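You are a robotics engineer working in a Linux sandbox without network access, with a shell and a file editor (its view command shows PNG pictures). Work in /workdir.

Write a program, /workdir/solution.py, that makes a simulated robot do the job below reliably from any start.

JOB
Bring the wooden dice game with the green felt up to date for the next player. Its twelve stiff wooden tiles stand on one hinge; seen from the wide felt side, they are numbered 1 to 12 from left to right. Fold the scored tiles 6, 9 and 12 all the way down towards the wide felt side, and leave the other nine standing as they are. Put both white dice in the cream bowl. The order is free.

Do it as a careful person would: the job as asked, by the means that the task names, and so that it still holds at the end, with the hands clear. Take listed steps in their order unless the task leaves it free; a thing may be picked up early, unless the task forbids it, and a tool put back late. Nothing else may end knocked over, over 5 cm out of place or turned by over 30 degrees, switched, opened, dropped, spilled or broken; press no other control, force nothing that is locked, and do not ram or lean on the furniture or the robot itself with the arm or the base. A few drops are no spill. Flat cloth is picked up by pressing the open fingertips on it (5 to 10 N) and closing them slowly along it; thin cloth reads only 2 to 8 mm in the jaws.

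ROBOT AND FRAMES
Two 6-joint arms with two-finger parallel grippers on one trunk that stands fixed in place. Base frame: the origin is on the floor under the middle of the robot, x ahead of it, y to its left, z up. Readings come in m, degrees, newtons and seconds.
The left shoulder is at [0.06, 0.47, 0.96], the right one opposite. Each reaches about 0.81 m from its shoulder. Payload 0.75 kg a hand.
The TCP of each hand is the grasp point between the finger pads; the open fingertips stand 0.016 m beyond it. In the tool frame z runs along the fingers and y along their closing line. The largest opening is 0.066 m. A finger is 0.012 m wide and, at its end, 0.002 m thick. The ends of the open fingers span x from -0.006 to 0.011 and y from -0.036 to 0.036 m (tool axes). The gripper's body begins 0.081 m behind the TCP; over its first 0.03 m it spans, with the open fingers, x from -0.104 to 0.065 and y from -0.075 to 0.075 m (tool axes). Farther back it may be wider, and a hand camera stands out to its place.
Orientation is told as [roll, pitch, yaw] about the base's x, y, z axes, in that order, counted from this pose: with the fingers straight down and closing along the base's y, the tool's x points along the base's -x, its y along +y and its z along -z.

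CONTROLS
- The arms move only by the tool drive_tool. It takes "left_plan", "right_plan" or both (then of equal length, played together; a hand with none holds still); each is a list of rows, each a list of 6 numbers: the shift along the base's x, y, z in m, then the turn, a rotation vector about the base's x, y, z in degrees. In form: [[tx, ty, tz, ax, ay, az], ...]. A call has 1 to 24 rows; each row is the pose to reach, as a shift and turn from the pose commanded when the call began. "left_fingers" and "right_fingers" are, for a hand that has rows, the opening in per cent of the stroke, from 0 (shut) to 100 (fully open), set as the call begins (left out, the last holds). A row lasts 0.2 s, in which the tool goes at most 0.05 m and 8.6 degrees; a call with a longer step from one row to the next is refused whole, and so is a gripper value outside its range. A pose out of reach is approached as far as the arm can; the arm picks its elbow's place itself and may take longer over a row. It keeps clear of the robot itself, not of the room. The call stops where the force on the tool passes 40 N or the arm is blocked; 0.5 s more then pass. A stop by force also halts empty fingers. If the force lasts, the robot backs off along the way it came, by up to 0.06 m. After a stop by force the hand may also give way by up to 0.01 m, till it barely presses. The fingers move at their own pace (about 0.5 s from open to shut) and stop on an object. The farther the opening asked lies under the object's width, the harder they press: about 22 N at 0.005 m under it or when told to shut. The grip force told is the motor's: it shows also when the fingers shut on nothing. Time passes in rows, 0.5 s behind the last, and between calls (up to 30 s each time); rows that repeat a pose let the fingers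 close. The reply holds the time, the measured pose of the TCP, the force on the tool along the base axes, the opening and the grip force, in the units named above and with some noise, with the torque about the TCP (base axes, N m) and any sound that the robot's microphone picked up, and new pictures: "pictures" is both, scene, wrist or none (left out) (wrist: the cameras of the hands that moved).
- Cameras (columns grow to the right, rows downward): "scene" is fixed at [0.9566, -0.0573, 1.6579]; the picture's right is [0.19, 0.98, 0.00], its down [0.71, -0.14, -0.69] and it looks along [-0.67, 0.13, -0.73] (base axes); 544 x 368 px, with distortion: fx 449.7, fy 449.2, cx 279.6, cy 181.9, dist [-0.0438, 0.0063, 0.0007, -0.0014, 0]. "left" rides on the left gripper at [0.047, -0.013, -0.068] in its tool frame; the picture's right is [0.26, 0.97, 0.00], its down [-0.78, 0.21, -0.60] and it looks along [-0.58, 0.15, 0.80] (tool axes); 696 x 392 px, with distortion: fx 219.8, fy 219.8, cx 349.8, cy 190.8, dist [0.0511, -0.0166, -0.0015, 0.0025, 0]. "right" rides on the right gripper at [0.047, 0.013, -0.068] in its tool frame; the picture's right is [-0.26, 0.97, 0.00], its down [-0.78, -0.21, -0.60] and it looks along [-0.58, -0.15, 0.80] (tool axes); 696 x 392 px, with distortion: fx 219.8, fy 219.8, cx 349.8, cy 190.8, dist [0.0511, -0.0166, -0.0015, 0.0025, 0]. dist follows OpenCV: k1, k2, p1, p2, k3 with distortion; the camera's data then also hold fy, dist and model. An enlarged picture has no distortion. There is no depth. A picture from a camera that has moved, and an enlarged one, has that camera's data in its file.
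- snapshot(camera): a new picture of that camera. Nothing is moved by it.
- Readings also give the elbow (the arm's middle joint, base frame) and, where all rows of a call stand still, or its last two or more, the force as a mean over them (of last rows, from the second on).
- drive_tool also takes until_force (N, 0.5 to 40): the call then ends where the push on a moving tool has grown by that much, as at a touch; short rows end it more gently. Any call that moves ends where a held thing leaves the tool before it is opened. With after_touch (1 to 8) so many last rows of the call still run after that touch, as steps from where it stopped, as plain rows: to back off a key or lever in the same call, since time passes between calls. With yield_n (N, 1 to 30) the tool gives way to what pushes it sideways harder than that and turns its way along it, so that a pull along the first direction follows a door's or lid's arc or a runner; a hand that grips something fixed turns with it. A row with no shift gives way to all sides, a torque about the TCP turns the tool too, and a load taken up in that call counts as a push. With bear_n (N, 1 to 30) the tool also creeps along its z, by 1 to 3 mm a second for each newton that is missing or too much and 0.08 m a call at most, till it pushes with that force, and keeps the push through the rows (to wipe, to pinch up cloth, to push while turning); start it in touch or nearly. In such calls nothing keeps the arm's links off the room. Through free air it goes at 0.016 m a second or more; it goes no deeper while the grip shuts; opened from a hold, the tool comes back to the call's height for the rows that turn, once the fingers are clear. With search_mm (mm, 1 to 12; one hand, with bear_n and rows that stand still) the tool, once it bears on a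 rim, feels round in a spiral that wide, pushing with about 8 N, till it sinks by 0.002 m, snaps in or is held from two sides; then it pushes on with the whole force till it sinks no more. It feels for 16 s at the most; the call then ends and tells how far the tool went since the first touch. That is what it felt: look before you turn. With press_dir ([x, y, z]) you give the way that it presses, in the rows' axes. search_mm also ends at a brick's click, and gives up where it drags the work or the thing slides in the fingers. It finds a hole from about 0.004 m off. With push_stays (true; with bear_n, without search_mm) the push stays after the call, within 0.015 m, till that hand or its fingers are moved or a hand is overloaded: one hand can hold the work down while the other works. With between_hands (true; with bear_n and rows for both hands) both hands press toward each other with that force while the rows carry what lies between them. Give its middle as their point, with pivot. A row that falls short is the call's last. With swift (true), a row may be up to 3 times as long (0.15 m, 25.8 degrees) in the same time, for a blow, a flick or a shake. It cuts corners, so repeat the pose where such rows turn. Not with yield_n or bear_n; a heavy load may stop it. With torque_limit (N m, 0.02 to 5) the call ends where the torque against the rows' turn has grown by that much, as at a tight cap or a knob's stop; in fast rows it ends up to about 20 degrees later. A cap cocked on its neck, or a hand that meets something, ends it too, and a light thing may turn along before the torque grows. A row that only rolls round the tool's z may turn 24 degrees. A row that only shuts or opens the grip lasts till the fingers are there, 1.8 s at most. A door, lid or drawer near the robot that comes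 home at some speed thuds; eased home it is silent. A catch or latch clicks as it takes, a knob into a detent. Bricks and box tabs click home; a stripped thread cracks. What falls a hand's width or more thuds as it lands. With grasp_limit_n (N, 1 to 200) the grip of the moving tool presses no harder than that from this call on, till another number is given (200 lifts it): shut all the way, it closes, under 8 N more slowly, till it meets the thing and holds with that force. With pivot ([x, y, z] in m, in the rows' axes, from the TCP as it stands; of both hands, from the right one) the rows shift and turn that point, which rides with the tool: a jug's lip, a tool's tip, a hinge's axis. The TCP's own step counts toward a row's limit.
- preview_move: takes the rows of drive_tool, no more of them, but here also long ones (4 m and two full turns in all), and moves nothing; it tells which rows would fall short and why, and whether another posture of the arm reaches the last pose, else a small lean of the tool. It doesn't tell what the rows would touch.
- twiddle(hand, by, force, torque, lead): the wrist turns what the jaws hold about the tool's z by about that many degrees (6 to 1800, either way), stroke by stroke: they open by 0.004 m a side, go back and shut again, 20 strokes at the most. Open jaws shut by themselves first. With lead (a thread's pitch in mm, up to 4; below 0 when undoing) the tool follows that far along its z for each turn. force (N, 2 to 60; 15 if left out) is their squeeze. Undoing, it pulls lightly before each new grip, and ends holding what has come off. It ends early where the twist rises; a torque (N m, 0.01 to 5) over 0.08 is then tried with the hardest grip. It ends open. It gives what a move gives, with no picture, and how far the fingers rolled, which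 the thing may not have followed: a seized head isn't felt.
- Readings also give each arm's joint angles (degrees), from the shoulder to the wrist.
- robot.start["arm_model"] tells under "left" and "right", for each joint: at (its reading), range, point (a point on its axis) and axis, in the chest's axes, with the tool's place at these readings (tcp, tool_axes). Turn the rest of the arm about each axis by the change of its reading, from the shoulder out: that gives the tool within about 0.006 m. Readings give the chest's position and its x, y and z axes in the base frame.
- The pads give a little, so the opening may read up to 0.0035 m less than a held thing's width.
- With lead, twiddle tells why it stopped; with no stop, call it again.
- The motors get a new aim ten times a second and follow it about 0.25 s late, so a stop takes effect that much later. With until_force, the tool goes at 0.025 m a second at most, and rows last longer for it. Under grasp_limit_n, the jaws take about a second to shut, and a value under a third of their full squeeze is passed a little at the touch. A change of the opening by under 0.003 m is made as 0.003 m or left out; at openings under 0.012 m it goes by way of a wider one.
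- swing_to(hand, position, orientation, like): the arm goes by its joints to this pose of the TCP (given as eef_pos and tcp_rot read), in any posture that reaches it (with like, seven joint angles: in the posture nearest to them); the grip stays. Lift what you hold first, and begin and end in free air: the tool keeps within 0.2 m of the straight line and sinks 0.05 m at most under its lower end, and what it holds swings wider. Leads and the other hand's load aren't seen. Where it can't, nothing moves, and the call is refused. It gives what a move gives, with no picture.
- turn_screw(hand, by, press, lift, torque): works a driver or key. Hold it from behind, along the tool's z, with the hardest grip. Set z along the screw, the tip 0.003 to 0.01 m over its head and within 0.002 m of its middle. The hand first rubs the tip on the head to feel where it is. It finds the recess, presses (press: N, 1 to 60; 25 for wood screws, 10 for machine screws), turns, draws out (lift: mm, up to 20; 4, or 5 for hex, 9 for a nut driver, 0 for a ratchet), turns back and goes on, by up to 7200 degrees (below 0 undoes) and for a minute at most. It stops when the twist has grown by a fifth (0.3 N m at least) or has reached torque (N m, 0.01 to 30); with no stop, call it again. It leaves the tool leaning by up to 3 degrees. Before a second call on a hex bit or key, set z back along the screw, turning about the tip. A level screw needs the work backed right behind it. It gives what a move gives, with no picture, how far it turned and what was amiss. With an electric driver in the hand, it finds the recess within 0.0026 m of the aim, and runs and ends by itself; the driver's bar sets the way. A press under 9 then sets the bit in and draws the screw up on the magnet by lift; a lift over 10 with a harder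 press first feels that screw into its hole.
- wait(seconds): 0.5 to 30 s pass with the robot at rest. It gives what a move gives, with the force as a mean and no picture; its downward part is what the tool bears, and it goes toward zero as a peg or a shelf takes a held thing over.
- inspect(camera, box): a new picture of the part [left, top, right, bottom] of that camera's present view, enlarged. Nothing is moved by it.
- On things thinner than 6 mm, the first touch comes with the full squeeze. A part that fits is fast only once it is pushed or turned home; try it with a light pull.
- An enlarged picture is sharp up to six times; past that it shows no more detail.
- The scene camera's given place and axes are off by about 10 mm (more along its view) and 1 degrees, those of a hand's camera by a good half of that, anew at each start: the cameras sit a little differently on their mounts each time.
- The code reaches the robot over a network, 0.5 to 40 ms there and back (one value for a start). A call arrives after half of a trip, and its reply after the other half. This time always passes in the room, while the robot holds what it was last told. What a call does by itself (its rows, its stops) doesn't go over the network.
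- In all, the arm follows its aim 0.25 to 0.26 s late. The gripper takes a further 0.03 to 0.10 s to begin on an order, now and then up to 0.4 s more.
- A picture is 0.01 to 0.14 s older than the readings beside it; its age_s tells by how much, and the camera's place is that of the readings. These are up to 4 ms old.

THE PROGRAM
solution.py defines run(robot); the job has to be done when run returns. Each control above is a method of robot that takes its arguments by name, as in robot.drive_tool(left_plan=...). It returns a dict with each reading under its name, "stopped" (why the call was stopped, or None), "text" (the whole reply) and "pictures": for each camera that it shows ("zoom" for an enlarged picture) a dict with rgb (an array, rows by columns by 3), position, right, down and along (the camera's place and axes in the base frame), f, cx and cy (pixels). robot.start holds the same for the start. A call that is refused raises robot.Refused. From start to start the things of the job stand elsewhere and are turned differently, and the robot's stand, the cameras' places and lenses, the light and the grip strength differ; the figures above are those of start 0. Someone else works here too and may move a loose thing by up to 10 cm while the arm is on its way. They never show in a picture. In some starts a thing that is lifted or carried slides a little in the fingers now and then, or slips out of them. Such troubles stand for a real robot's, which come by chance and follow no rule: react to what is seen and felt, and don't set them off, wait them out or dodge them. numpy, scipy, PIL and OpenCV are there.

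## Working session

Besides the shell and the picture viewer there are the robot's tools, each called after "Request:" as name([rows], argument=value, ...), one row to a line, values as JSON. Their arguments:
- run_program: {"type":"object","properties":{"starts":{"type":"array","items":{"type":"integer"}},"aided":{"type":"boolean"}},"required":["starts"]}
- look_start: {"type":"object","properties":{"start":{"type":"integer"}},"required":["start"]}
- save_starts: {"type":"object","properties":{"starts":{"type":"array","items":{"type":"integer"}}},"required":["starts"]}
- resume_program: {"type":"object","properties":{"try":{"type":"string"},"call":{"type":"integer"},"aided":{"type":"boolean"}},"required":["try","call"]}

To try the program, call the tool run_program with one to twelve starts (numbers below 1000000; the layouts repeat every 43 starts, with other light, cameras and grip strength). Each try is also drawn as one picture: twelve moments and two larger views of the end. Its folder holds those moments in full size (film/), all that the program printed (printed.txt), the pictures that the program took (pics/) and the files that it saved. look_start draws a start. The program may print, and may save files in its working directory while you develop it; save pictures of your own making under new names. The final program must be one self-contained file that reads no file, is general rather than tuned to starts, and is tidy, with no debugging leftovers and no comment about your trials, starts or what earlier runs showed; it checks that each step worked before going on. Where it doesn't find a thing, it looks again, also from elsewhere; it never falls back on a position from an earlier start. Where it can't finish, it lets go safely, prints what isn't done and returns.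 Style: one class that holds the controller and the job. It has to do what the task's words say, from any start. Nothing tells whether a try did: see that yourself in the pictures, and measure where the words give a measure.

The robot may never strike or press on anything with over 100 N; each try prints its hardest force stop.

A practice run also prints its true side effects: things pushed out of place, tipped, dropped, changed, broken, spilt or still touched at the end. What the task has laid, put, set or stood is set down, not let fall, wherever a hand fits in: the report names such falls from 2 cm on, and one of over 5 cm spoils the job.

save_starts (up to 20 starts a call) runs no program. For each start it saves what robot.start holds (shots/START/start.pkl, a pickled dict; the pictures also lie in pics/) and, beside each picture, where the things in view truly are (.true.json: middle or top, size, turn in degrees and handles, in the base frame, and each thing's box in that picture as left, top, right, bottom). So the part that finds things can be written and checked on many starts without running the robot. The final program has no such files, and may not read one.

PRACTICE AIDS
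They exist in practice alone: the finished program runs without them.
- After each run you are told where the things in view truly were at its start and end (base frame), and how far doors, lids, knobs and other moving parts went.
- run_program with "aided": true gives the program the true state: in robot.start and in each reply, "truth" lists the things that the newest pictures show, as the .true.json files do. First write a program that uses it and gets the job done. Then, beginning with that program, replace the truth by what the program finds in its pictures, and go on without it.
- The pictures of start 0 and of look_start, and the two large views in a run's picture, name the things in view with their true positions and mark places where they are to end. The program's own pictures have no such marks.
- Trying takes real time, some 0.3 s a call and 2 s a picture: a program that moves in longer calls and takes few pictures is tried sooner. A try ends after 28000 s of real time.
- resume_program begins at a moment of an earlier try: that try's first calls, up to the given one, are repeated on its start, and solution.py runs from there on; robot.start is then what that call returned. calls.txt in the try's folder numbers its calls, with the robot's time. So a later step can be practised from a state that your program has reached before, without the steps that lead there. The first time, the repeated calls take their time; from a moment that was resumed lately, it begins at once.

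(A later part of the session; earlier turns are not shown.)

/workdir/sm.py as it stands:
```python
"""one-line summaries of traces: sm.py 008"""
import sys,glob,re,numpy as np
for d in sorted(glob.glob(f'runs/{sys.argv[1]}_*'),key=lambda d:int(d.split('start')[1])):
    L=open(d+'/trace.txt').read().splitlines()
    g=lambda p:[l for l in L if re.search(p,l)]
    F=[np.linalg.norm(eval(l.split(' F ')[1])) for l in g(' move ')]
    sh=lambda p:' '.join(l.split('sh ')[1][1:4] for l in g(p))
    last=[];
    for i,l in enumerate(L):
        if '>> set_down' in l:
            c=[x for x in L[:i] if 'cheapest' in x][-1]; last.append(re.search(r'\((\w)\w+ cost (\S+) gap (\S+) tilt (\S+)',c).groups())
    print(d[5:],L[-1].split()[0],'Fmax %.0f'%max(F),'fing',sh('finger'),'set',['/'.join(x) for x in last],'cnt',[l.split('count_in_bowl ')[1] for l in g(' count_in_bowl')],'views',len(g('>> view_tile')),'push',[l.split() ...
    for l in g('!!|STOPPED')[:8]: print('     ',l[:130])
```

Request:
run_program(starts=[2,13,6,17])

```text
start 2: the program ran to its end; ended at 307 s after 270 calls; force stops 0; side effects: dice was let fall 2 cm into its place; picture: runs/008_start2/film.png
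truly, at the start (base frame, m): number twelve tile middle [0.487, -0.14, 0.967], turned to -0.0 degrees (shut 0.0, open 120.0); number nine tile middle [0.487, -0.218, 0.967], turned to -0.0 degrees (shut 0.0, open 120.0); number six tile middle [0.487, -0.296, 0.967], turned to -0.0 degrees (shut 0.0, open 120.0); dice middle [0.386, 0.036, 0.928], turned -167.0 degrees; bowl middle [0.584, -0.003, 0.951], turned -128.0 degrees; dice middle [0.542, 0.175, 0.928], turned 165.0 degrees; number eight tile middle [0.487, -0.244, 0.967], turned to -0.0 degrees (shut 0.0, open 120.0); number seven tile middle [0.487, -0.27, 0.967], turned to -0.0 degrees (shut 0.0, open 120.0); number ten tile middle [0.487, -0.192, 0.967], turned to -0.0 degrees (shut 0.0, open 120.0); number eleven tile middle [0.487, -0.166, 0.967], turned to -0.0 degrees (shut 0.0, open 120.0); number five tile middle [0.487, -0.322, 0.967], turned to -0.0 degrees (shut 0.0, open 120.0); number four tile middle [0.487, -0.348, 0.967], turned to -0.0 degrees (shut 0.0, open 120.0); number three tile middle [0.487, -0.374, 0.967], turned to -0.0 degrees (shut 0.0, open 120.0); number two tile middle [0.487, -0.4, 0.967], turned to -0.0 degrees (shut 0.0, open 120.0); number one tile middle [0.487, -0.426, 0.967], turned to -0.0 degrees (shut 0.0, open 120.0); dice game middle [0.564, -0.283, 0.937], turned 90.0 degrees
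truly, at the end (base frame, m): number twelve tile middle [0.514, -0.14, 0.944], turned to 120.0 degrees (shut 0.0, open 120.0); number nine tile middle [0.514, -0.218, 0.944], turned to 120.0 degrees (shut 0.0, open 120.0); number six tile middle [0.514, -0.296, 0.944], turned to 120.0 degrees (shut 0.0, open 120.0); dice middle [0.597, -0.01, 0.935], turned -136.0 degrees; bowl middle [0.583, -0.01, 0.951], turned -128.0 degrees; dice middle [0.567, 0.001, 0.935], turned 134.0 degrees; number one tile middle [0.487, -0.426, 0.967], turned to -0.0 degrees (shut 0.0, open 120.0); number two tile middle [0.487, -0.4, 0.967], turned to -0.0 degrees (shut 0.0, open 120.0); number three tile middle [0.487, -0.374, 0.967], turned to -0.0 degrees (shut 0.0, open 120.0); number four tile middle [0.487, -0.348, 0.967], turned to -0.0 degrees (shut 0.0, open 120.0); number five tile middle [0.487, -0.322, 0.967], turned to -0.0 degrees (shut 0.0, open 120.0); number seven tile middle [0.487, -0.27, 0.967], turned to -0.0 degrees (shut 0.0, open 120.0); number eight tile middle [0.487, -0.244, 0.967], turned to -0.0 degrees (shut 0.0, open 120.0); number ten tile middle [0.487, -0.192, 0.967], turned to -0.0 degrees (shut 0.0, open 120.0); dice game middle [0.564, -0.283, 0.937], turned 90.0 degrees; number eleven tile middle [0.487, -0.166, 0.967], turned to -0.0 degrees (shut 0.0, open 120.0)
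truly, parts that move: number twelve tile turns from 0 (shut) to 120 (open) degrees: -0 at the start, -0 to 120 on the way, 120 at the end; number nine tile turns from 0 (shut) to 120 (open) degrees: -0 at the start, -0 to 120 on the way, 120 at the end; number six tile turns from 0 (shut) to 120 (open) degrees: -0 at the start, -0 to 120 on the way, 120 at the end; number eight tile turns from 0 (shut) to 120 (open) degrees: -0 at the start, -0 to -0 on the way, -0 at the end; number seven tile turns from 0 (shut) to 120 (open) degrees: -0 at the start, -0 to -0 on the way, -0 at the end; number ten tile turns from 0 (shut) to 120 (open) degrees: -0 at the start, -0 to -0 on the way, -0 at the end; number eleven tile turns from 0 (shut) to 120 (open) degrees: -0 at the start, -0 to -0 on the way, -0 at the end; number five tile turns from 0 (shut) to 120 (open) degrees: -0 at the start, -0 to -0 on the way, -0 at the end
Trouble: no way into the bowl is found
Trouble: no way into the bowl is found
Done.

start 13: the program ran to its end; ended at 194 s after 175 calls; force stops 0; side effects: none; picture: runs/008_start13/film.png
truly, at the start (base frame, m): number twelve tile middle [0.423, -0.214, 0.967], turned to -0.0 degrees (shut 0.0, open 120.0); number nine tile middle [0.423, -0.292, 0.967], turned to -0.0 degrees (shut 0.0, open 120.0); number six tile middle [0.423, -0.37, 0.967], turned to -0.0 degrees (shut 0.0, open 120.0); dice middle [0.291, -0.245, 0.928], turned -63.0 degrees; bowl middle [0.574, 0.03, 0.951], turned -97.0 degrees; dice middle [0.291, 0.135, 0.928], turned 21.0 degrees; number seven tile middle [0.423, -0.344, 0.967], turned to -0.0 degrees (shut 0.0, open 120.0); number five tile middle [0.423, -0.396, 0.967], turned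 to -0.0 degrees (shut 0.0, open 120.0); number eight tile middle [0.423, -0.318, 0.967], turned to -0.0 degrees (shut 0.0, open 120.0); number four tile middle [0.423, -0.422, 0.967], turned to -0.0 degrees (shut 0.0, open 120.0); number three tile middle [0.423, -0.448, 0.967], turned to -0.0 degrees (shut 0.0, open 120.0); number ten tile middle [0.423, -0.266, 0.967], turned to -0.0 degrees (shut 0.0, open 120.0); number two tile middle [0.423, -0.474, 0.967], turned to -0.0 degrees (shut 0.0, open 120.0); number eleven tile middle [0.423, -0.24, 0.967], turned to -0.0 degrees (shut 0.0, open 120.0); number one tile middle [0.423, -0.5, 0.967], turned to -0.0 degrees (shut 0.0, open 120.0); dice game middle [0.5, -0.357, 0.937], turned 90.0 degrees
truly, at the end (base frame, m): number twelve tile middle [0.451, -0.214, 0.944], turned to 120.0 degrees (shut 0.0, open 120.0); number nine tile middle [0.45, -0.292, 0.944], turned to 120.0 degrees (shut 0.0, open 120.0); number six tile middle [0.45, -0.37, 0.944], turned to 120.0 degrees (shut 0.0, open 120.0); dice middle [0.56, 0.004, 0.935], turned -40.0 degrees; bowl middle [0.543, -0.014, 0.951], turned -98.0 degrees; dice middle [0.544, -0.029, 0.935], turned 64.0 degrees; number two tile middle [0.423, -0.474, 0.967], turned to -0.0 degrees (shut 0.0, open 120.0); number three tile middle [0.423, -0.448, 0.967], turned to -0.0 degrees (shut 0.0, open 120.0); number one tile middle [0.423, -0.5, 0.967], turned to -0.0 degrees (shut 0.0, open 120.0); number four tile middle [0.423, -0.422, 0.967], turned to -0.0 degrees (shut 0.0, open 120.0); number five tile middle [0.423, -0.396, 0.967], turned to -0.0 degrees (shut 0.0, open 120.0); number seven tile middle [0.423, -0.344, 0.967], turned to -0.0 degrees (shut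 0.0, open 120.0); number eight tile middle [0.423, -0.318, 0.967], turned to -0.0 degrees (shut 0.0, open 120.0); number ten tile middle [0.423, -0.266, 0.967], turned to -0.0 degrees (shut 0.0, open 120.0); number eleven tile middle [0.423, -0.24, 0.967], turned to -0.0 degrees (shut 0.0, open 120.0); dice game middle [0.5, -0.357, 0.937], turned 90.0 degrees
truly, parts that move: number twelve tile turns from 0 (shut) to 120 (open) degrees: -0 at the start, -0 to 120 on the way, 120 at the end; number nine tile turns from 0 (shut) to 120 (open) degrees: -0 at the start, -0 to 120 on the way, 120 at the end; number six tile turns from 0 (shut) to 120 (open) degrees: -0 at the start, -0 to 120 on the way, 120 at the end; number seven tile turns from 0 (shut) to 120 (open) degrees: -0 at the start, -0 to -0 on the way, -0 at the end; number five tile turns from 0 (shut) to 120 (open) degrees: -0 at the start, -0 to -0 on the way, -0 at the end; number eight tile turns from 0 (shut) to 120 (open) degrees: -0 at the start, -0 to -0 on the way, -0 at the end; number four tile turns from 0 (shut) to 120 (open) degrees: -0 at the start, -0 to -0 on the way, -0 at the end; number three tile turns from 0 (shut) to 120 (open) degrees: -0 at the start, -0 to -0 on the way, -0 at the end
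Done.

start 6: the program ran to its end; ended at 234 s after 209 calls; force stops 0; side effects: dice game tile11 was changed; picture: runs/008_start6/film.png
truly, at the start (base frame, m): number twelve tile middle [0.53, -0.09, 0.967], turned to -0.0 degrees (shut 0.0, open 120.0); number nine tile middle [0.53, -0.168, 0.967], turned to -0.0 degrees (shut 0.0, open 120.0); number six tile middle [0.53, -0.246, 0.967], turned to -0.0 degrees (shut 0.0, open 120.0); dice middle [0.47, 0.088, 0.928], turned 118.0 degrees; bowl middle [0.61, 0.13, 0.951], turned 4.0 degrees; dice middle [0.498, 0.212, 0.928], turned -58.0 degrees; number eight tile middle [0.53, -0.194, 0.967], turned to -0.0 degrees (shut 0.0, open 120.0); number seven tile middle [0.53, -0.22, 0.967], turned to -0.0 degrees (shut 0.0, open 120.0); number ten tile middle [0.53, -0.142, 0.967], turned to -0.0 degrees (shut 0.0, open 120.0); number five tile middle [0.53, -0.272, 0.967], turned to -0.0 degrees (shut 0.0, open 120.0); number eleven tile middle [0.53, -0.116, 0.967], turned to -0.0 degrees (shut 0.0, open 120.0); number four tile middle [0.53, -0.298, 0.967], turned to -0.0 degrees (shut 0.0, open 120.0); number three tile middle [0.53, -0.324, 0.967], turned to -0.0 degrees (shut 0.0, open 120.0); number two tile middle [0.53, -0.35, 0.967], turned to -0.0 degrees (shut 0.0, open 120.0); number one tile middle [0.53, -0.376, 0.967], turned to -0.0 degrees (shut 0.0, open 120.0); dice game middle [0.607, -0.233, 0.937], turned 90.0 degrees
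truly, at the end (base frame, m): number twelve tile middle [0.546, -0.104, 0.944], turned to 120.0 degrees (shut 0.0, open 120.0); number nine tile middle [0.549, -0.182, 0.944], turned to 120.0 degrees (shut 0.0, open 120.0); number six tile middle [0.551, -0.259, 0.944], turned to 120.0 degrees (shut 0.0, open 120.0); dice middle [0.611, 0.116, 0.935], turned 175.0 degrees; bowl middle [0.61, 0.13, 0.951], turned 4.0 degrees; dice middle [0.622, 0.131, 0.935], turned 146.0 degrees; number one tile middle [0.528, -0.39, 0.967], turned to -0.0 degrees (shut 0.0, open 120.0); number two tile middle [0.527, -0.364, 0.967], turned to -0.0 degrees (shut 0.0, open 120.0); number three tile middle [0.526, -0.338, 0.967], turned to -0.0 degrees (shut 0.0, open 120.0); number four tile middle [0.525, -0.312, 0.967], turned to -0.0 degrees (shut 0.0, open 120.0); number five tile middle [0.525, -0.286, 0.967], turned to -0.0 degrees (shut 0.0, open 120.0); number seven tile middle [0.523, -0.234, 0.967], turned to -0.0 degrees (shut 0.0, open 120.0); number eight tile middle [0.522, -0.208, 0.967], turned to -0.0 degrees (shut 0.0, open 120.0); number ten tile middle [0.521, -0.156, 0.967], turned to -0.0 degrees (shut 0.0, open 120.0); dice game middle [0.6, -0.245, 0.937], turned 92.0 degrees
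truly, parts that move: number twelve tile turns from 0 (shut) to 120 (open) degrees: -0 at the start, -0 to 120 on the way, 120 at the end; number nine tile turns from 0 (shut) to 120 (open) degrees: -0 at the start, -0 to 120 on the way, 120 at the end; number six tile turns from 0 (shut) to 120 (open) degrees: -0 at the start, -0 to 120 on the way, 120 at the end; number eight tile turns from 0 (shut) to 120 (open) degrees: -0 at the start, -0 to -0 on the way, -0 at the end; number seven tile turns from 0 (shut) to 120 (open) degrees: -0 at the start, -0 to -0 on the way, -0 at the end; number ten tile turns from 0 (shut) to 120 (open) degrees: -0 at the start, -0 to -0 on the way, -0 at the end; number five tile turns from 0 (shut) to 120 (open) degrees: -0 at the start, -0 to -0 on the way, -0 at the end; number eleven tile turns from 0 (shut) to 120 (open) degrees: -0 at the start, -0 to 120 on the way, 120 at the end
Trouble: the fingertips left their way round tile 12
Not done: tile 11 is not as it should be; tile 2 is not as it should be

start 17: the program ran to its end; ended at 362 s after 287 calls; force stops 0; side effects: dice game tile5 was changed; picture: runs/008_start17/film.png
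truly, at the start (base frame, m): number twelve tile middle [0.44, 0.11, 0.967], turned to -0.0 degrees (shut 0.0, open 120.0); number nine tile middle [0.44, 0.032, 0.967], turned to -0.0 degrees (shut 0.0, open 120.0); number six tile middle [0.44, -0.046, 0.967], turned to -0.0 degrees (shut 0.0, open 120.0); dice middle [0.407, 0.236, 0.928], turned 45.0 degrees; bowl middle [0.583, 0.25, 0.951], turned -156.0 degrees; dice middle [0.382, 0.296, 0.928], turned 103.0 degrees; number eleven tile middle [0.44, 0.084, 0.967], turned to -0.0 degrees (shut 0.0, open 120.0); number ten tile middle [0.44, 0.058, 0.967], turned to -0.0 degrees (shut 0.0, open 120.0); number eight tile middle [0.44, 0.006, 0.967], turned to -0.0 degrees (shut 0.0, open 120.0); number seven tile middle [0.44, -0.02, 0.967], turned to -0.0 degrees (shut 0.0, open 120.0); number one tile middle [0.44, -0.176, 0.967], turned to -0.0 degrees (shut 0.0, open 120.0); number five tile middle [0.44, -0.072, 0.967], turned to -0.0 degrees (shut 0.0, open 120.0); number two tile middle [0.44, -0.15, 0.967], turned to -0.0 degrees (shut 0.0, open 120.0); number four tile middle [0.44, -0.098, 0.967], turned to -0.0 degrees (shut 0.0, open 120.0); number three tile middle [0.44, -0.124, 0.967], turned to -0.0 degrees (shut 0.0, open 120.0); dice game middle [0.517, -0.033, 0.937], turned 90.0 degrees
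truly, at the end (base frame, m): number twelve tile middle [0.446, 0.097, 0.944], turned to 120.0 degrees (shut 0.0, open 120.0); number nine tile middle [0.442, 0.019, 0.944], turned to 120.0 degrees (shut 0.0, open 120.0); number six tile middle [0.439, -0.059, 0.944], turned to 120.0 degrees (shut 0.0, open 120.0); dice middle [0.573, 0.252, 0.935], turned 72.0 degrees; bowl middle [0.583, 0.25, 0.951], turned -156.0 degrees; dice middle [0.605, 0.241, 0.935], turned 69.0 degrees; number one tile middle [0.406, -0.188, 0.967], turned to -0.0 degrees (shut 0.0, open 120.0); number two tile middle [0.408, -0.162, 0.967], turned to -0.0 degrees (shut 0.0, open 120.0); number three tile middle [0.409, -0.136, 0.967], turned to -0.0 degrees (shut 0.0, open 120.0); jerky pouch middle [0.465, -0.805, 1.02], turned -180.0 degrees; number four tile middle [0.41, -0.11, 0.967], turned to -0.0 degrees (shut 0.0, open 120.0); mints pouch middle [0.45, -0.85, 1.017], turned -180.0 degrees
truly, parts that move: number twelve tile turns from 0 (shut) to 120 (open) degrees: -0 at the start, -0 to 120 on the way, 120 at the end; number nine tile turns from 0 (shut) to 120 (open) degrees: -0 at the start, -0 to 120 on the way, 120 at the end; number six tile turns from 0 (shut) to 120 (open) degrees: -0 at the start, -0 to 120 on the way, 120 at the end; number eleven tile turns from 0 (shut) to 120 (open) degrees: -0 at the start, -0 to -0 on the way, -0 at the end; number ten tile turns from 0 (shut) to 120 (open) degrees: -0 at the start, -0 to -0 on the way, -0 at the end; number eight tile turns from 0 (shut) to 120 (open) degrees: -0 at the start, -0 to -0 on the way, -0 at the end; number seven tile turns from 0 (shut) to 120 (open) degrees: -0 at the start, -0 to -0 on the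 way, -0 at the end; number one tile turns from 0 (shut) to 120 (open) degrees: -0 at the start, -0 to -0 on the way, -0 at the end
Trouble: the game was not where it had been seen
Not done: tile 5 is not as it should be
```

```bash
cd /workdir && python3 sm.py 008
```

```text
008_start2 270/93 Fmax 38 fing .00 .88 set ['l/1.8/11.0/16', 'l/1.8/10.7/16', 'l/27.5/0.5/40', 'r/18.6/1.7/40'] cnt ['1 -> 1', '2 -> 2'] views 2 push ['12', '9', '6'] failfit b20 g0 d3  {3:2 4:2 6:120 9:120 11:2 12:112} unchecked []
      68/30 !! put_in_bowl RuntimeError('no way into the bowl is found')
      115/52 !! put_in_bowl RuntimeError('no way into the bowl is found')
Traceback (most recent call last):
  File "/workdir/sm.py", line 12, in <module>
    print(d[5:],L[-1].split()[0],'Fmax %.0f'%max(F),'fing',sh('finger'),'set',['/'.join(x) for x in last],'cnt',[l.split('count_in_bowl ')[1] for l in g(' count_in_bowl')],'views',len(g('>> view_tile')),'push',[l.split()[-1] for l in g('>> push_tile')],'failfit b%d g%d d%d'%(len(g('fit_bowl [lr].*False')),len(g('fit_game False')),len(g('fit_die .*False'))),g('read_tiles')[-1].split('read_tiles')[1] if g('read_tiles') else '')
                                                           ~~^^^^^^^^^^
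  File "/workdir/sm.py", line 7, in <lambda>
    sh=lambda p:' '.join(l.split('sh ')[1][1:4] for l in g(p))
                ~~~~~~~~^^^^^^^^^^^^^^^^^^^^^^^^^^^^^^^^^^^^^^
  File "/workdir/sm.py", line 7, in <genexpr>
    sh=lambda p:' '.join(l.split('sh ')[1][1:4] for l in g(p))
                         ~~~~~~~~~~~~~~^^^
IndexError: list index out of range
```

```bash
cd /workdir && sed -i "s/sh('finger')/sh('finger fit')/" sm.py; python3 sm.py 008 | cut -c1-250; grep -A42 -m1 ">> push_tile" runs/008_start6/trace.txt | grep -v "game_o\|grip" | cut -c1-150
```

```text
008_start2 270/93 Fmax 38 fing .00 .88 set ['l/1.8/11.0/16', 'l/1.8/10.7/16', 'l/27.5/0.5/40', 'r/18.6/1.7/40'] cnt ['1 -> 1', '2 -> 2'] views 2 push ['12', '9', '6'] failfit b20 g0 d3  {3:2 4:2 6:120 9:120 11:2 12:112} unchecked []
      68/30 !! put_in_bowl RuntimeError('no way into the bowl is found')
      115/52 !! put_in_bowl RuntimeError('no way into the bowl is found')
008_start6 209/69 Fmax 33 fing .00 .87 set ['l/5.2/5.9/28', 'l/9.8/6.5/24'] cnt ['1 -> 1', '2 -> 2'] views 11 push ['12', '12', '9', '6', '11', '11'] failfit b0 g0 d8  {2:10 6:120 9:117 11:117 12:117} unchecked []
      115/43 !! push_tile RuntimeError('the fingertips left their way round tile 12')
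008_start13 175/69 Fmax 35 fing .00 .00 set ['l/9.8/5.4/32', 'r/12.7/3.4/32'] cnt ['1 -> 1', '2 -> 2'] views 2 push ['12', '9', '6', '12'] failfit b0 g0 d20  {6:120 9:120 12:115} unchecked []
008_start17 287/84 Fmax 38 fing .99 .88 set ['l/1.1/8.7/12', 'l/2.3/9.4/16'] cnt ['1 -> 1', '2 -> 2'] views 15 push ['12', '12', '9', '6', '6', '5', '5', '5', '5', '5', '5'] failfit b0 g1 d1  {1:7 5:117 6:117 8:2 9:120 12:120} unchecked []
      153/48 !! read_tiles RuntimeError('the game was not where it had been seen')
      153/48 !! push_tile RuntimeError('the game was not where it had been seen')
101/41 >> push_tile 12
101/41 cheapest plan(left cost 4078.2 gap 0.4 tilt 36 head 19 end [0.5739, -0.0909, 0.9434])
101/41 cheapest plan(right cost 8.5 gap 3.7 tilt 21 head 13 end [0.5739, -0.0909, 0.9434])
101/41 >> park left
102/41       steer l [-255.0, 307.0, 105.0] miss [0.6, -0.4, 13.1]
102/41 move left [0.3001, 0.47, 1.1506] err [1.0, -0.2, 13.1] F [10.0, -1.0, 8.0]
103/41       steer r [216.0, 377.0, -114.0] miss [5.0, 1.4, -16.7]
104/41       steer r [-5.0, -2.0, 17.0] miss [-0.6, 0.6, 1.0]
104/41 move right [0.5149, -0.0905, 1.0424] err [-0.6, 0.6, 1.0] F [16.0, 14.0, 4.0]
105/41 move right [0.5149, -0.0905, 1.0424] err [-1.1, 0.5, 1.4] F [19.0, 16.0, 5.0]
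106/42 fit_game True [0.6072, -0.2344, 0.9191] -0.3113 bias [2.1, 1.2, -0.0]
107/42       steer r [-20.0, -1.0, -37.0] miss [-0.7, -0.1, 2.1]
107/42 move right [0.494, -0.0908, 1.0071] err [-0.7, -0.1, 2.1] F [22.0, 19.0, 6.0]
108/43 fit_game True [0.6072, -0.2336, 0.9191] 0.1883 bias [2.0, 1.4, -0.0]
109/43       steer r [-0.0, -0.0, -30.0] miss [-1.1, -0.3, 2.5]
110/43       steer r [1.0, 0.0, -3.0] miss [0.5, -0.1, 1.7]
110/43 move right [0.4927, -0.0909, 0.9791] err [0.5, -0.1, 1.7] F [-17.0, -14.0, -6.0]
111/43       steer r [11.0, 0.0, -4.0] miss [0.2, -1.1, -0.6]
111/43 move right [0.5047, -0.0909, 0.9771] err [0.2, -1.1, -0.6] F [-18.0, -15.0, -7.0]
112/43       steer r [18.0, 1.0, 1.0] miss [0.6, -0.4, 2.1]
112/43 move right [0.5227, -0.0909, 0.9771] err [0.6, -0.4, 2.1] F [-19.0, -16.0, -6.0]
113/43       steer r [21.0, 1.0, -3.0] miss [-2.7, 3.1, -1.8]
113/43 move right [0.5447, -0.0908, 0.9761] err [-2.6, 3.1, -1.8] F [-23.0, -16.0, -6.0]
114/43       steer r [18.0, -3.0, -7.0] miss [-1.8, 5.1, 6.8]
114/43 move right [0.5597, -0.0907, 0.9671] err [-1.8, 5.1, 6.8] F [-21.0, -13.0, -2.0]
115/43       steer r [11.0, -5.0, -20.0] miss [1.7, 6.1, 17.3]
115/43 move right [0.5687, -0.0907, 0.9541] err [1.7, 6.1, 17.3] F [-14.0, -6.0, 8.0]
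115/43 !! push_tile RuntimeError('the fingertips left their way round tile 12')
116/43       steer r [-22.0, -17.0, 63.0] miss [0.9, -10.9, -21.8]
117/43       steer r [-2.0, 10.0, 22.0] miss [3.3, -1.1, 1.4]
117/43 move right [0.5484, -0.1013, 1.0344] err [3.3, -1.1, 1.4] F [2.0, 1.0, -5.0]
117/43 >> push_tile 12
117/43 cheapest plan(left cost 3790.6 gap 0.4 tilt 36 head 20 end [0.5707, -0.0907, 0.9431])
117/43 cheapest plan(right cost 7.7 gap 3.7 tilt 21 head 14 end [0.5707, -0.0907, 0.9431])
118/43       steer r [-39.0, 12.0, 6.0] miss [-0.1, -0.6, -3.9]
118/43 move right [0.5117, -0.0909, 1.0421] err [-0.1, -0.6, -3.9] F [24.0, 20.0, 8.0]
118/43 move right [0.5117, -0.0909, 1.0421] err [-0.1, -0.6, -3.9] F [24.0, 20.0, 8.0]
```

```bash
cd /workdir && ls && wc -l core.py
```

```text
__pycache__
an1.py
body.py
calls.py
core.py
core_v1.py
dev.py
ed.py
fing.py
fing2.py
game.py
kin.py
m_scene0.png
m_scene1.png
m_scene2.png
mk.sh
mounts.pkl
offl.py
pics
plans.py
play.py
pv.py
runs
rv.py
shots
slack.py
sm.py
solution.py
start0
summ.py
tail.py
v1.png
v2.png
vis.py
1164 core.py
```

```bash
cd /workdir && sed -n 1,420p core.py
```

```text
"""Fold tiles 6, 9 and 12 of the dice game and put both dice in the bowl.

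Things are found by fitting their known shapes to the edges in the pictures.
Each hand camera is first calibrated on its own fingers, so that a thing is
measured from the fingertip itself, and the fingertip is then steered there on
the arm's readings. Lengths are in metres, angles in radians unless named.
"""
from types import SimpleNamespace

import cv2
import numpy as np
from scipy.ndimage import map_coordinates, maximum_filter
from scipy.spatial.transform import Rotation

SCORED = (12, 9, 6)
DICE = 2
HANDS = ("left", "right")
SIDE = {"left": 1, "right": -1}
UP = np.array([0.0, 0.0, 1.0])

# The hand, in the tool frame.
STRAIGHT_DOWN = np.diag([-1.0, 1.0, -1.0])
TIP = np.array([0.002, 0.0, 0.016])
STROKE = 0.066
# How far a joint's command must reverse before the joint follows; the
# shoulder's share grows with the arm's reach.
JOINT_PLAY = np.radians([0.3, 0.3, 0.0, 1.2, 0.2, 0.6, 0.2])
PLAY_PER_METRE = np.radians([0.0, 4.5, 0.0, 0.0, 0.0, 0.0, 0.0])
CAMERA_PLACE = {hand: np.array([0.0475, -0.0125 * s, -0.0675]) for hand, s in SIDE.items()}
CAMERA_AXES = {
    hand: Rotation.from_matrix([[0.2561 * s, -0.7759, -0.5765],
                                [0.9666, 0.2056 * s, 0.1527 * s],
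                                [-0.0007, -0.5964, 0.8027]]).as_matrix()
    for hand, s in SIDE.items()}

# The game. Its origin lies under its middle, x runs from the hinge across the
# wide felt and y from tile 1 to tile 12.
GAME_HALF = np.array([0.11, 0.17])
FELT_HALF = np.array([0.0955, 0.156])
FELT_HEIGHT = 0.0075
WALL_OFFSET, WALL_HEIGHT, WALL_ROUND = 0.0081, 0.030, 0.005
HINGE = np.array([-0.070, 0.0, 0.028])
TILE_PITCH = 0.026
TILE_LOW = np.array([-0.0046, -0.0115, -0.0047])
TILE_HIGH = np.array([0.0046, 0.0115, 0.0434])
TILE_LEAN_DEG, FOLDED_DEG = 20.0, 120.0
# The fingertip's ways round the hinge (x, z): from behind a tile to flat on it,
# and from before a leaning tile to where it stands.
FOLD_PATH = ((-0.044, 0.032), (-0.032, 0.030), (-0.014, 0.030), (0.008, 0.029), (0.023, 0.020),
             (0.032, 0.007), (0.034, -0.004))
RAISE_PATH = ((0.056, 0.006), (0.036, 0.016), (0.018, 0.027), (0.001, 0.030))
HOVER = (-0.025, 0.095)

DIE_HALF, DIE_ROUND = 0.008, 0.0025
BOWL_RADIUS, BOWL_HEIGHT = 0.069, 0.061
# The bowl's inner wall (radius, height).
BOWL_WALL = np.array([[0.0, 0.007], [0.026, 0.007], [0.040, 0.016], [0.051, 0.027],
                      [0.058, 0.039], [0.063, 0.051], [0.068, 0.061]])

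COUNTER_GUESS = 0.92
TRAVEL_HEIGHT = 0.115
PICK_OPENING, RELEASE_OPENING = 0.044, 0.028
GRASP_DEPTH = 0.0045
# The part of the counter that is searched, as a grid.
CELL = 0.002
GRID = np.stack(np.meshgrid(np.arange(0.20, 0.86, CELL), np.arange(-0.80, 0.70, CELL),
                            indexing="ij"), -1)


# ---------------------------------------------------------------- geometry

def turn(vector):
    return Rotation.from_rotvec(vector).as_matrix()


def turn_of(matrix):
    return Rotation.from_matrix(matrix).as_rotvec()


def unit(vectors):
    return vectors / (np.linalg.norm(vectors, axis=-1, keepdims=True) + 1e-12)


def flat(angle):
    return np.stack([np.cos(angle), np.sin(angle), np.zeros_like(angle)], -1)


def bearing(vector):
    return np.arctan2(vector[1], vector[0])


def apart(a, b):
    """The horizontal distance between two points."""
    return np.linalg.norm((a - b)[..., :2], axis=-1)


def leaning(heading, tilt_deg, toward):
    """The tool with its camera facing `heading` and its tip swung out `toward` a bearing."""
    return turn(np.radians(tilt_deg) * flat(toward - np.pi / 2)) @ turn(heading * UP) @ STRAIGHT_DOWN


def kinematics(model, angles):
    """The TCP, the tool's axes and their Jacobian at given joint angles."""
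    rot, shift, axes, points = np.eye(3), np.zeros(3), [], []
    for axis, point, angle in zip(unit(np.array(model["axis"])), model["point"], angles - np.radians(model["at"])):
        axes.append(rot @ axis)
        points.append(rot @ point + shift)
        rot = rot @ turn(angle * axis)
        shift = points[-1] - rot @ point
    tcp = rot @ model["tcp"] + shift
    return tcp, rot @ np.transpose(model["tool_axes"]), np.hstack([np.cross(axes, tcp - points), axes]).T


def joint_angles(model, tcp, rot, angles):
    """The joint angles, near the given ones, that bring the tool to a pose."""
    for _ in range(5):
        place, axes, jacobian = kinematics(model, angles)
        miss = np.r_[tcp - place, turn_of(rot @ axes.T)]
        angles = angles + np.linalg.solve(jacobian.T @ jacobian + 1e-4 * np.eye(len(angles)), jacobian.T @ miss)
    return angles


def box_distance(points, low, high):
    beyond = np.maximum(low - points, points - high)
    return np.linalg.norm(np.maximum(beyond, 0), axis=-1) + np.minimum(beyond.max(-1), 0)


def tile_frame(number, angle_deg):
    """The hinge point and the axes of a tile, in the game's frame."""
    return (HINGE + [0, (number - 6.5) * TILE_PITCH, 0],
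            turn([0, np.radians(angle_deg - TILE_LEAN_DEG), 0]))


def finger_hulls(opening):
    """The corners of the convex parts of both fingers: a wedge and a bulge each."""
    wedge = [[x, y, 0.017] for x in (-0.002, 0.0105) for y in (-0.001, 0.002)]
    wedge += [[x, y, -0.035] for x in (-0.020, 0.021) for y in (-0.001, 0.023)]
    bulge = [[x, y, z] for x in (-0.020, 0.021) for y, z in
             ((0, -0.028), (0.021, -0.028), (0.029, -0.036), (0.031, -0.045), (0.031, -0.06), (0, -0.06))]
    return [(np.array(part) + [0, opening / 2, 0]) * [1, side, 1]
            for side in (-1, 1) for part in (wedge, bulge)]


def hand_points(hand, opening):
    """Points on the hand's surface above the fingertips, measured from TIP."""
    points = []
    for wedge, bulge in np.array(finger_hulls(opening), dtype=object).reshape(2, 2):
        points += [wedge[:4] + share * (wedge[4:] - wedge[:4]) for share in np.linspace(0.25, 1, 6)]
        points += [bulge, bulge[[3, 9]] - 0.03 * UP]
    block = np.array([[x, y, z] for x in (-1, 0, 1) for y in (-1, 0, 1) for z in (-1, 0, 1)])
    points.append(CAMERA_PLACE[hand] + [0.005, 0, -0.007] + block * 0.012)
    points.append([[x, y, -0.081] for x in (-0.035, 0, 0.035) for y in np.linspace(-0.075, 0.075, 7)])
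    points.append([[x, y, -0.081] for x in (-0.104, -0.07) for y in (-0.025, 0, 0.025)])
    return np.vstack(points) - TIP


# ---------------------------------------------------------------- pictures

def project(view, points):
    local = (points - view.pos) @ view.rot
    x, y = np.moveaxis(local[..., :2] / np.maximum(local[..., 2:], 1e-4), -1, 0)
    k1, k2, p1, p2, k3 = view.dist
    r = np.minimum(x * x + y * y, 3.6)
    gain = 1 + r * (k1 + r * (k2 + r * k3))
    return view.centre + view.focal * np.stack([x * gain + 2 * p1 * x * y + p2 * (r + 2 * x * x),
                                                y * gain + 2 * p2 * x * y + p1 * (r + 2 * y * y)], -1)


def rays(view, pixels):
    lens = np.array([[view.focal[0], 0, view.centre[0]], [0, view.focal[1], view.centre[1]], [0, 0, 1]])
    plane = cv2.undistortPoints(np.array(pixels, float).reshape(-1, 1, 2), lens, view.dist)[:, 0]
    return np.c_[plane, np.ones(len(plane))] @ view.rot.T


def on_plane(view, pixels, height):
    directions = rays(view, pixels)
    return view.pos + directions * (height - view.pos[2]) / np.minimum(directions[:, 2:], -1e-6)


def in_sight(view, points):
    """Which points lie in the picture and not behind the fingers."""
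    pixels = project(view, points)
    inside = ((pixels > 3) & (pixels < np.array(view.hidden.shape[::-1]) - 4)).all(-1)
    index = np.where(inside[..., None], pixels, 0).astype(int)
    return inside & ((points - view.pos) @ view.rot[:, 2] > 0.015) & ~view.hidden[index[..., 1], index[..., 0]]


def pixels_per_metre(view, point):
    return view.focal[0] / max((point - view.pos) @ view.rot[:, 2], 0.02)


def sample(image, pixels):
    return map_coordinates(image, [pixels[..., 1], pixels[..., 0]], order=1, mode="nearest")


def edge_normals(view, points, tangents, toward=None):
    """Unit normals of edges in the picture, on the side that `toward` points to."""
    pixels = project(view, points)
    normals = unit((project(view, points + 1e-4 * tangents) - pixels)[:, ::-1] * [1, -1])
    if toward is not None:
        normals *= np.sign(((project(view, points + 1e-4 * toward) - pixels) * normals).sum(1))[:, None]
    return normals


def find_steps(image, pixels, normals, radius):
    """Where the image rises most along each normal, and by how much."""
    along = np.arange(-radius - 1.5, radius + 1.51, 0.5)
    values = sample(image, pixels[:, None] + along[:, None] * normals[:, None])
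    rise = (values[:, 4:] + values[:, 3:-1] - values[:, 1:-3] - values[:, :-4]) / 2
    along = along[2:-2]
    best = 1 + np.argmax((rise * (1 - 0.5 * (along / (radius + 0.5)) ** 2))[:, 1:-1], 1)
    before, peak, after = (rise[np.arange(len(best)), best + k] for k in (-1, 0, 1))
    between = (before - after) / np.minimum(before - 2 * peak + after, -1e-9)
    return along[best] + 0.25 * np.clip(between, -1, 1), peak


def best_shift(view, edges, shifts, gap):
    """The shift that puts a group of edges on the most contrast, and that contrast."""
    points, normals, image, least = edges
    pixels = project(view, points + shifts[:, None])
    contrast = sample(image, pixels + gap * normals) - sample(image, pixels - gap * normals)
    score = np.clip(contrast, -3 * least, 3 * least).sum(1)
    return shifts[np.argmax(score)], score.max()


def fit_edges(view, origin, rot, outline, radii, spread, pivot=None):
    """Fit a shape's place to the picture's edges.

    `outline(view, origin, rot)` gives groups of (points, normals, image, least
    rise). The unknowns, with their prior `spread`, are the shape's shift (3),
    its turn about the vertical (1) and the camera's turn about `pivot` (3).
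    """
    pivot = view.pivot if pivot is None else pivot
    weight = 1 / np.array(spread, float) ** 2

    def placed(x):
        return pivot + turn(x[4:]) @ (origin + x[:3] - pivot), turn(x[4:]) @ turn(x[3] * UP) @ rot

    x = np.zeros(7)
    good = np.zeros(0, bool)
    for radius in radii:
        at, axes = placed(x)
        groups = []
        for points, normals, image, least in outline(view, at, axes):
            pixels = project(view, points)
            offset, rise = find_steps(image, pixels, normals, radius)
            groups.append(((points - at) @ axes, normals, pixels + offset[:, None] * normals, rise > least))
        local, normals, targets, clear = (np.concatenate(part) for part in zip(*groups))

        def misses(x):
            at, axes = placed(x)
            return ((project(view, at + local @ axes.T) - targets) * normals).sum(1)

        scale = max(0.7, radius / 4)
        for _ in range(3):
            miss = misses(x)
            slope = np.stack([(misses(x + 1e-6 * e) - miss) / 1e-6 for e in np.eye(7)], 1)
            trust = clear / (scale ** 2 + miss ** 2) / 4
            x = x - np.linalg.solve(slope.T @ (trust[:, None] * slope) + np.diag(weight),
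                                    slope.T @ (trust * miss) + weight * x)
        good = clear & (np.abs(misses(x)) < radius / 2)
    return SimpleNamespace(origin=origin + x[:3], rot=turn(x[3] * UP) @ rot, skew=x[4:], seen=placed(x),
                           count=int(good.sum()), share=good.sum() / max(len(good), 1))


def from_above(view, image, height):
    """An image resampled on the search grid at a height; NaN where it isn't seen."""
    points = np.dstack([GRID, np.full(GRID.shape[:2], height)])
    return np.where(in_sight(view, points), sample(image, project(view, points)), np.nan).astype(np.float32)


def pale_spots(view, height, inner, outer, least):
    """Places that are paler at radius `inner` than at `outer` nearly all round, best first."""
    plan = from_above(view, view.blue, height)
    seen = np.isfinite(plan)
    plan = np.where(seen, cv2.blur(np.nan_to_num(plan), (3, 3))
                    / np.maximum(cv2.blur(seen.astype(np.float32), (3, 3)), 0.1), np.nan)
    pad = int(outer / CELL) + 1
    padded = np.pad(plan, pad, constant_values=np.nan)

    def shifted(offset):
        i, j = np.round(offset[:2] / CELL).astype(int) + pad
        return padded[i:i + plan.shape[0], j:j + plan.shape[1]]

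    contrast = np.sort([shifted(inner * way) - shifted(outer * way)
                        for way in flat(np.arange(20) * np.pi / 10)], axis=0)
    ways = np.isfinite(contrast).sum(0)
    score = np.where(ways >= 8, np.take_along_axis(contrast, ways[None] // 6, 0)[0] * ways / 20, 0)
    score = cv2.GaussianBlur(score.astype(np.float32), (0, 0), 0.8)
    peaks = np.argwhere((score == maximum_filter(score, 11)) & (score > least))
    return [np.r_[GRID[i, j], height] for i, j in sorted(peaks, key=lambda p: -score[p[0], p[1]])]


# ---------------------------------------------------------------- outlines

def finger_outline(opening):
    """The three straight silhouette edges of each open fingertip."""
    lines = (([0.0094, 0.0002, 0.0161], [0.205, 0.422, -1], [1, 0.3, 1], np.linspace(0.002, 0.028, 14)),
             ([0.0094, 0.0002, 0.0161], [-1, 0, 0], [0, -1, 0.3], np.linspace(0.0015, 0.009, 6)),
             ([-0.0009, 0.0002, 0.0161], [-0.33, 0.085, -1], [-0.3, -1, 0], np.linspace(0.002, 0.034, 14)))
    table = np.array([np.array([np.add(start, np.multiply(way, step)) + [0, opening / 2, 0], way, out])
                      * [1, side, 1] for side in (-1, 1) for start, way, out, steps in lines for step in steps])

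    def outline(view, origin, rot):
        points, tangents, outward = np.moveaxis(table @ rot.T, 1, 0)
        points = points + origin
        return [(points, edge_normals(view, points, tangents, outward), view.light, 0.15)]
    return outline


def die_outline(view, origin, rot):
    ball = unit(np.array([p for p in np.ndindex(4, 4, 4) if any(p)], float))
    cloud = np.vstack([(DIE_HALF - DIE_ROUND + DIE_ROUND * ball) * (2 * np.array(corner) - 1)
                       for corner in np.ndindex(2, 2, 2)]) @ rot.T + origin
    hull = cv2.convexHull(project(view, cloud).astype(np.float32), returnPoints=False)[:, 0]
    ring = cloud[np.r_[hull, hull[0]]]
    length = np.r_[0, np.cumsum(np.linalg.norm(np.diff(project(view, ring), axis=0), axis=1))]
    steps = np.linspace(0, length[-1], 72, endpoint=False)
    points = np.stack([np.interp(steps, length, axis) for axis in ring.T], 1)
    normals = edge_normals(view, points, np.roll(points, 1, 0) - np.roll(points, -1, 0), origin - points)
    seen = in_sight(view, points)
    return [(points[seen], normals[seen], view.white, 0.03)]


def rim_outline(view, origin, rot):
    spokes = flat(np.linspace(0, 2 * np.pi, 120, endpoint=False)) @ rot.T
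    points = origin + BOWL_HEIGHT * rot[:, 2] + BOWL_RADIUS * spokes
    normals = edge_normals(view, points, np.cross(rot[:, 2], spokes), -spokes)
    seen = in_sight(view, points)
    return [(points[seen], normals[seen], view.blue, 0.04)]


def hits_box(eye, directions, low, high):
    first, second = (low - eye) / (directions + 1e-12), (high - eye) / (directions + 1e-12)
    return np.maximum(np.minimum(first, second).max(-1), 0) < np.maximum(first, second).min(-1)


def hits_tile(eye, directions, number, angle_deg):
    hinge, axes = tile_frame(number, angle_deg)
    return hits_box((eye - hinge) @ axes, directions @ axes, TILE_LOW, TILE_HIGH)


def meets_felt(eye, directions, angles):
    """Which rays, in the game's frame, reach the felt past the walls and the given tiles."""
    spot = eye + directions * (FELT_HEIGHT - eye[2]) / np.minimum(directions[:, 2:], -1e-6)
    felt = (np.abs(spot[:, :2]) < FELT_HALF).all(1)
    for k in (0, 1):
        across, down = unit(directions[:, [k, 2]]).T
        for side in (-1, 1):
            wall = side * (FELT_HALF[k] + WALL_OFFSET)
            felt &= side * ((eye[k] - wall) * down + (WALL_HEIGHT - eye[2]) * across) > WALL_ROUND
    for number, angle in angles.items():
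        felt[felt] = ~hits_tile(eye, directions[felt], number, angle)
    return felt


def game_outline(angles, with_gaps):
    """The borders of the felt as it is seen, and the gaps between the tiles' tops."""
    def outline(view, origin, rot):
        eye = (view.pos - origin) @ rot
        borders, gaps = [], []
        for k, side in ((0, -1), (0, 1), (1, -1), (1, 1)):
            across, along = np.eye(3)[k], np.eye(3)[1 - k]
            crest = side * (FELT_HALF[k] + WALL_OFFSET) * across + WALL_HEIGHT * UP
            sight = unit((crest - eye) * (across + UP))
            crest = crest + side * WALL_ROUND * (sight[2] * across - sight[k] * UP)
            for start in (side * FELT_HALF[k] * across + FELT_HEIGHT * UP, crest):
                borders += [(start + step * along, along)
                            for step in np.linspace(-1, 1, 70 - 24 * k) * (FELT_HALF[1 - k] - 0.006)]
        for number, angle in angles.items():
            hinge, axes = tile_frame(number, angle)
            front, side_way, up = axes.T
            half, width, length = TILE_HIGH
            for edge in (half * front + length * up, -half * front + length * up, half * front + TILE_LOW[2] * up):
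                borders += [(hinge + edge + step * side_way, side_way) for step in np.linspace(-0.008, 0.008, 4)]
            for side in (-1, 1):
                flank = hinge + side * width * side_way
                if angle > 45:
                    borders += [(flank + face * half * front + step * up, up)
                                for face in (-1, 1) for step in np.linspace(0.012, 0.039, 4)]
                else:
                    gaps += [(flank + (length - 0.0003) * up + step * front, front, -side * side_way)
                             for step in (-0.002, 0, 0.002)]

        points, tangents = np.moveaxis(np.array(borders) @ rot.T, 1, 0)
        seen = in_sight(view, points + origin)
        points, tangents = points[seen] + origin, tangents[seen]
        if not len(points):
            return [(points, np.zeros((0, 2)), view.green, 0.1)]
        pixels, normals = project(view, points), edge_normals(view, points, tangents)
        a, b, c, d = (meets_felt(eye, rays(view, pixels + step * normals) @ rot, angles)
                      for step in (-2, -0.3, 0.3, 2))
        border = (a == b) & (c == d) & (a != d)
        groups = [(points[border], (normals * np.where(d, 1, -1)[:, None])[border], view.green, 0.1)]
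        if with_gaps and gaps:
            points, tangents, inward = np.moveaxis(np.array(gaps) @ rot.T, 1, 0)
            points = points + origin
            normals = edge_normals(view, points, tangents, inward)
            width = ((project(view, points + TILE_PITCH * inward) - project(view, points)) * normals).sum(1)
            seen = in_sight(view, points) & (width > 12)
            groups.append((points[seen], normals[seen], view.light, 0.08))
        return groups
    return outline


def tile_angles(view, origin, rot, angles):
    """The angle of each tile that the picture shows well, from the felt that it covers."""
    rows, columns = np.nonzero(~view.hidden)
    keep = (rows + columns) % 2 == 0
    rows, columns = rows[keep], columns[keep]
    eye, directions = (view.pos - origin) @ rot, rays(view, np.c_[columns, rows]) @ rot
    over_felt = meets_felt(eye, directions, {})
    directions = directions[over_felt]
    covered = np.where(view.green[rows, columns][over_felt] < 0.1, 1, -1)
    choices = np.arange(0, FOLDED_DEG + 1, 2.5)
    found = {}
    for number in 2 * sorted(angles):
        hinge = tile_frame(number, 0)[0]
        near = hits_box(eye - hinge, directions, np.array([-0.021, -0.012, -0.014]), np.array([0.045, 0.012, 0.045]))
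        others = {n: a for n, a in {**angles, **found}.items() if n != number}
```

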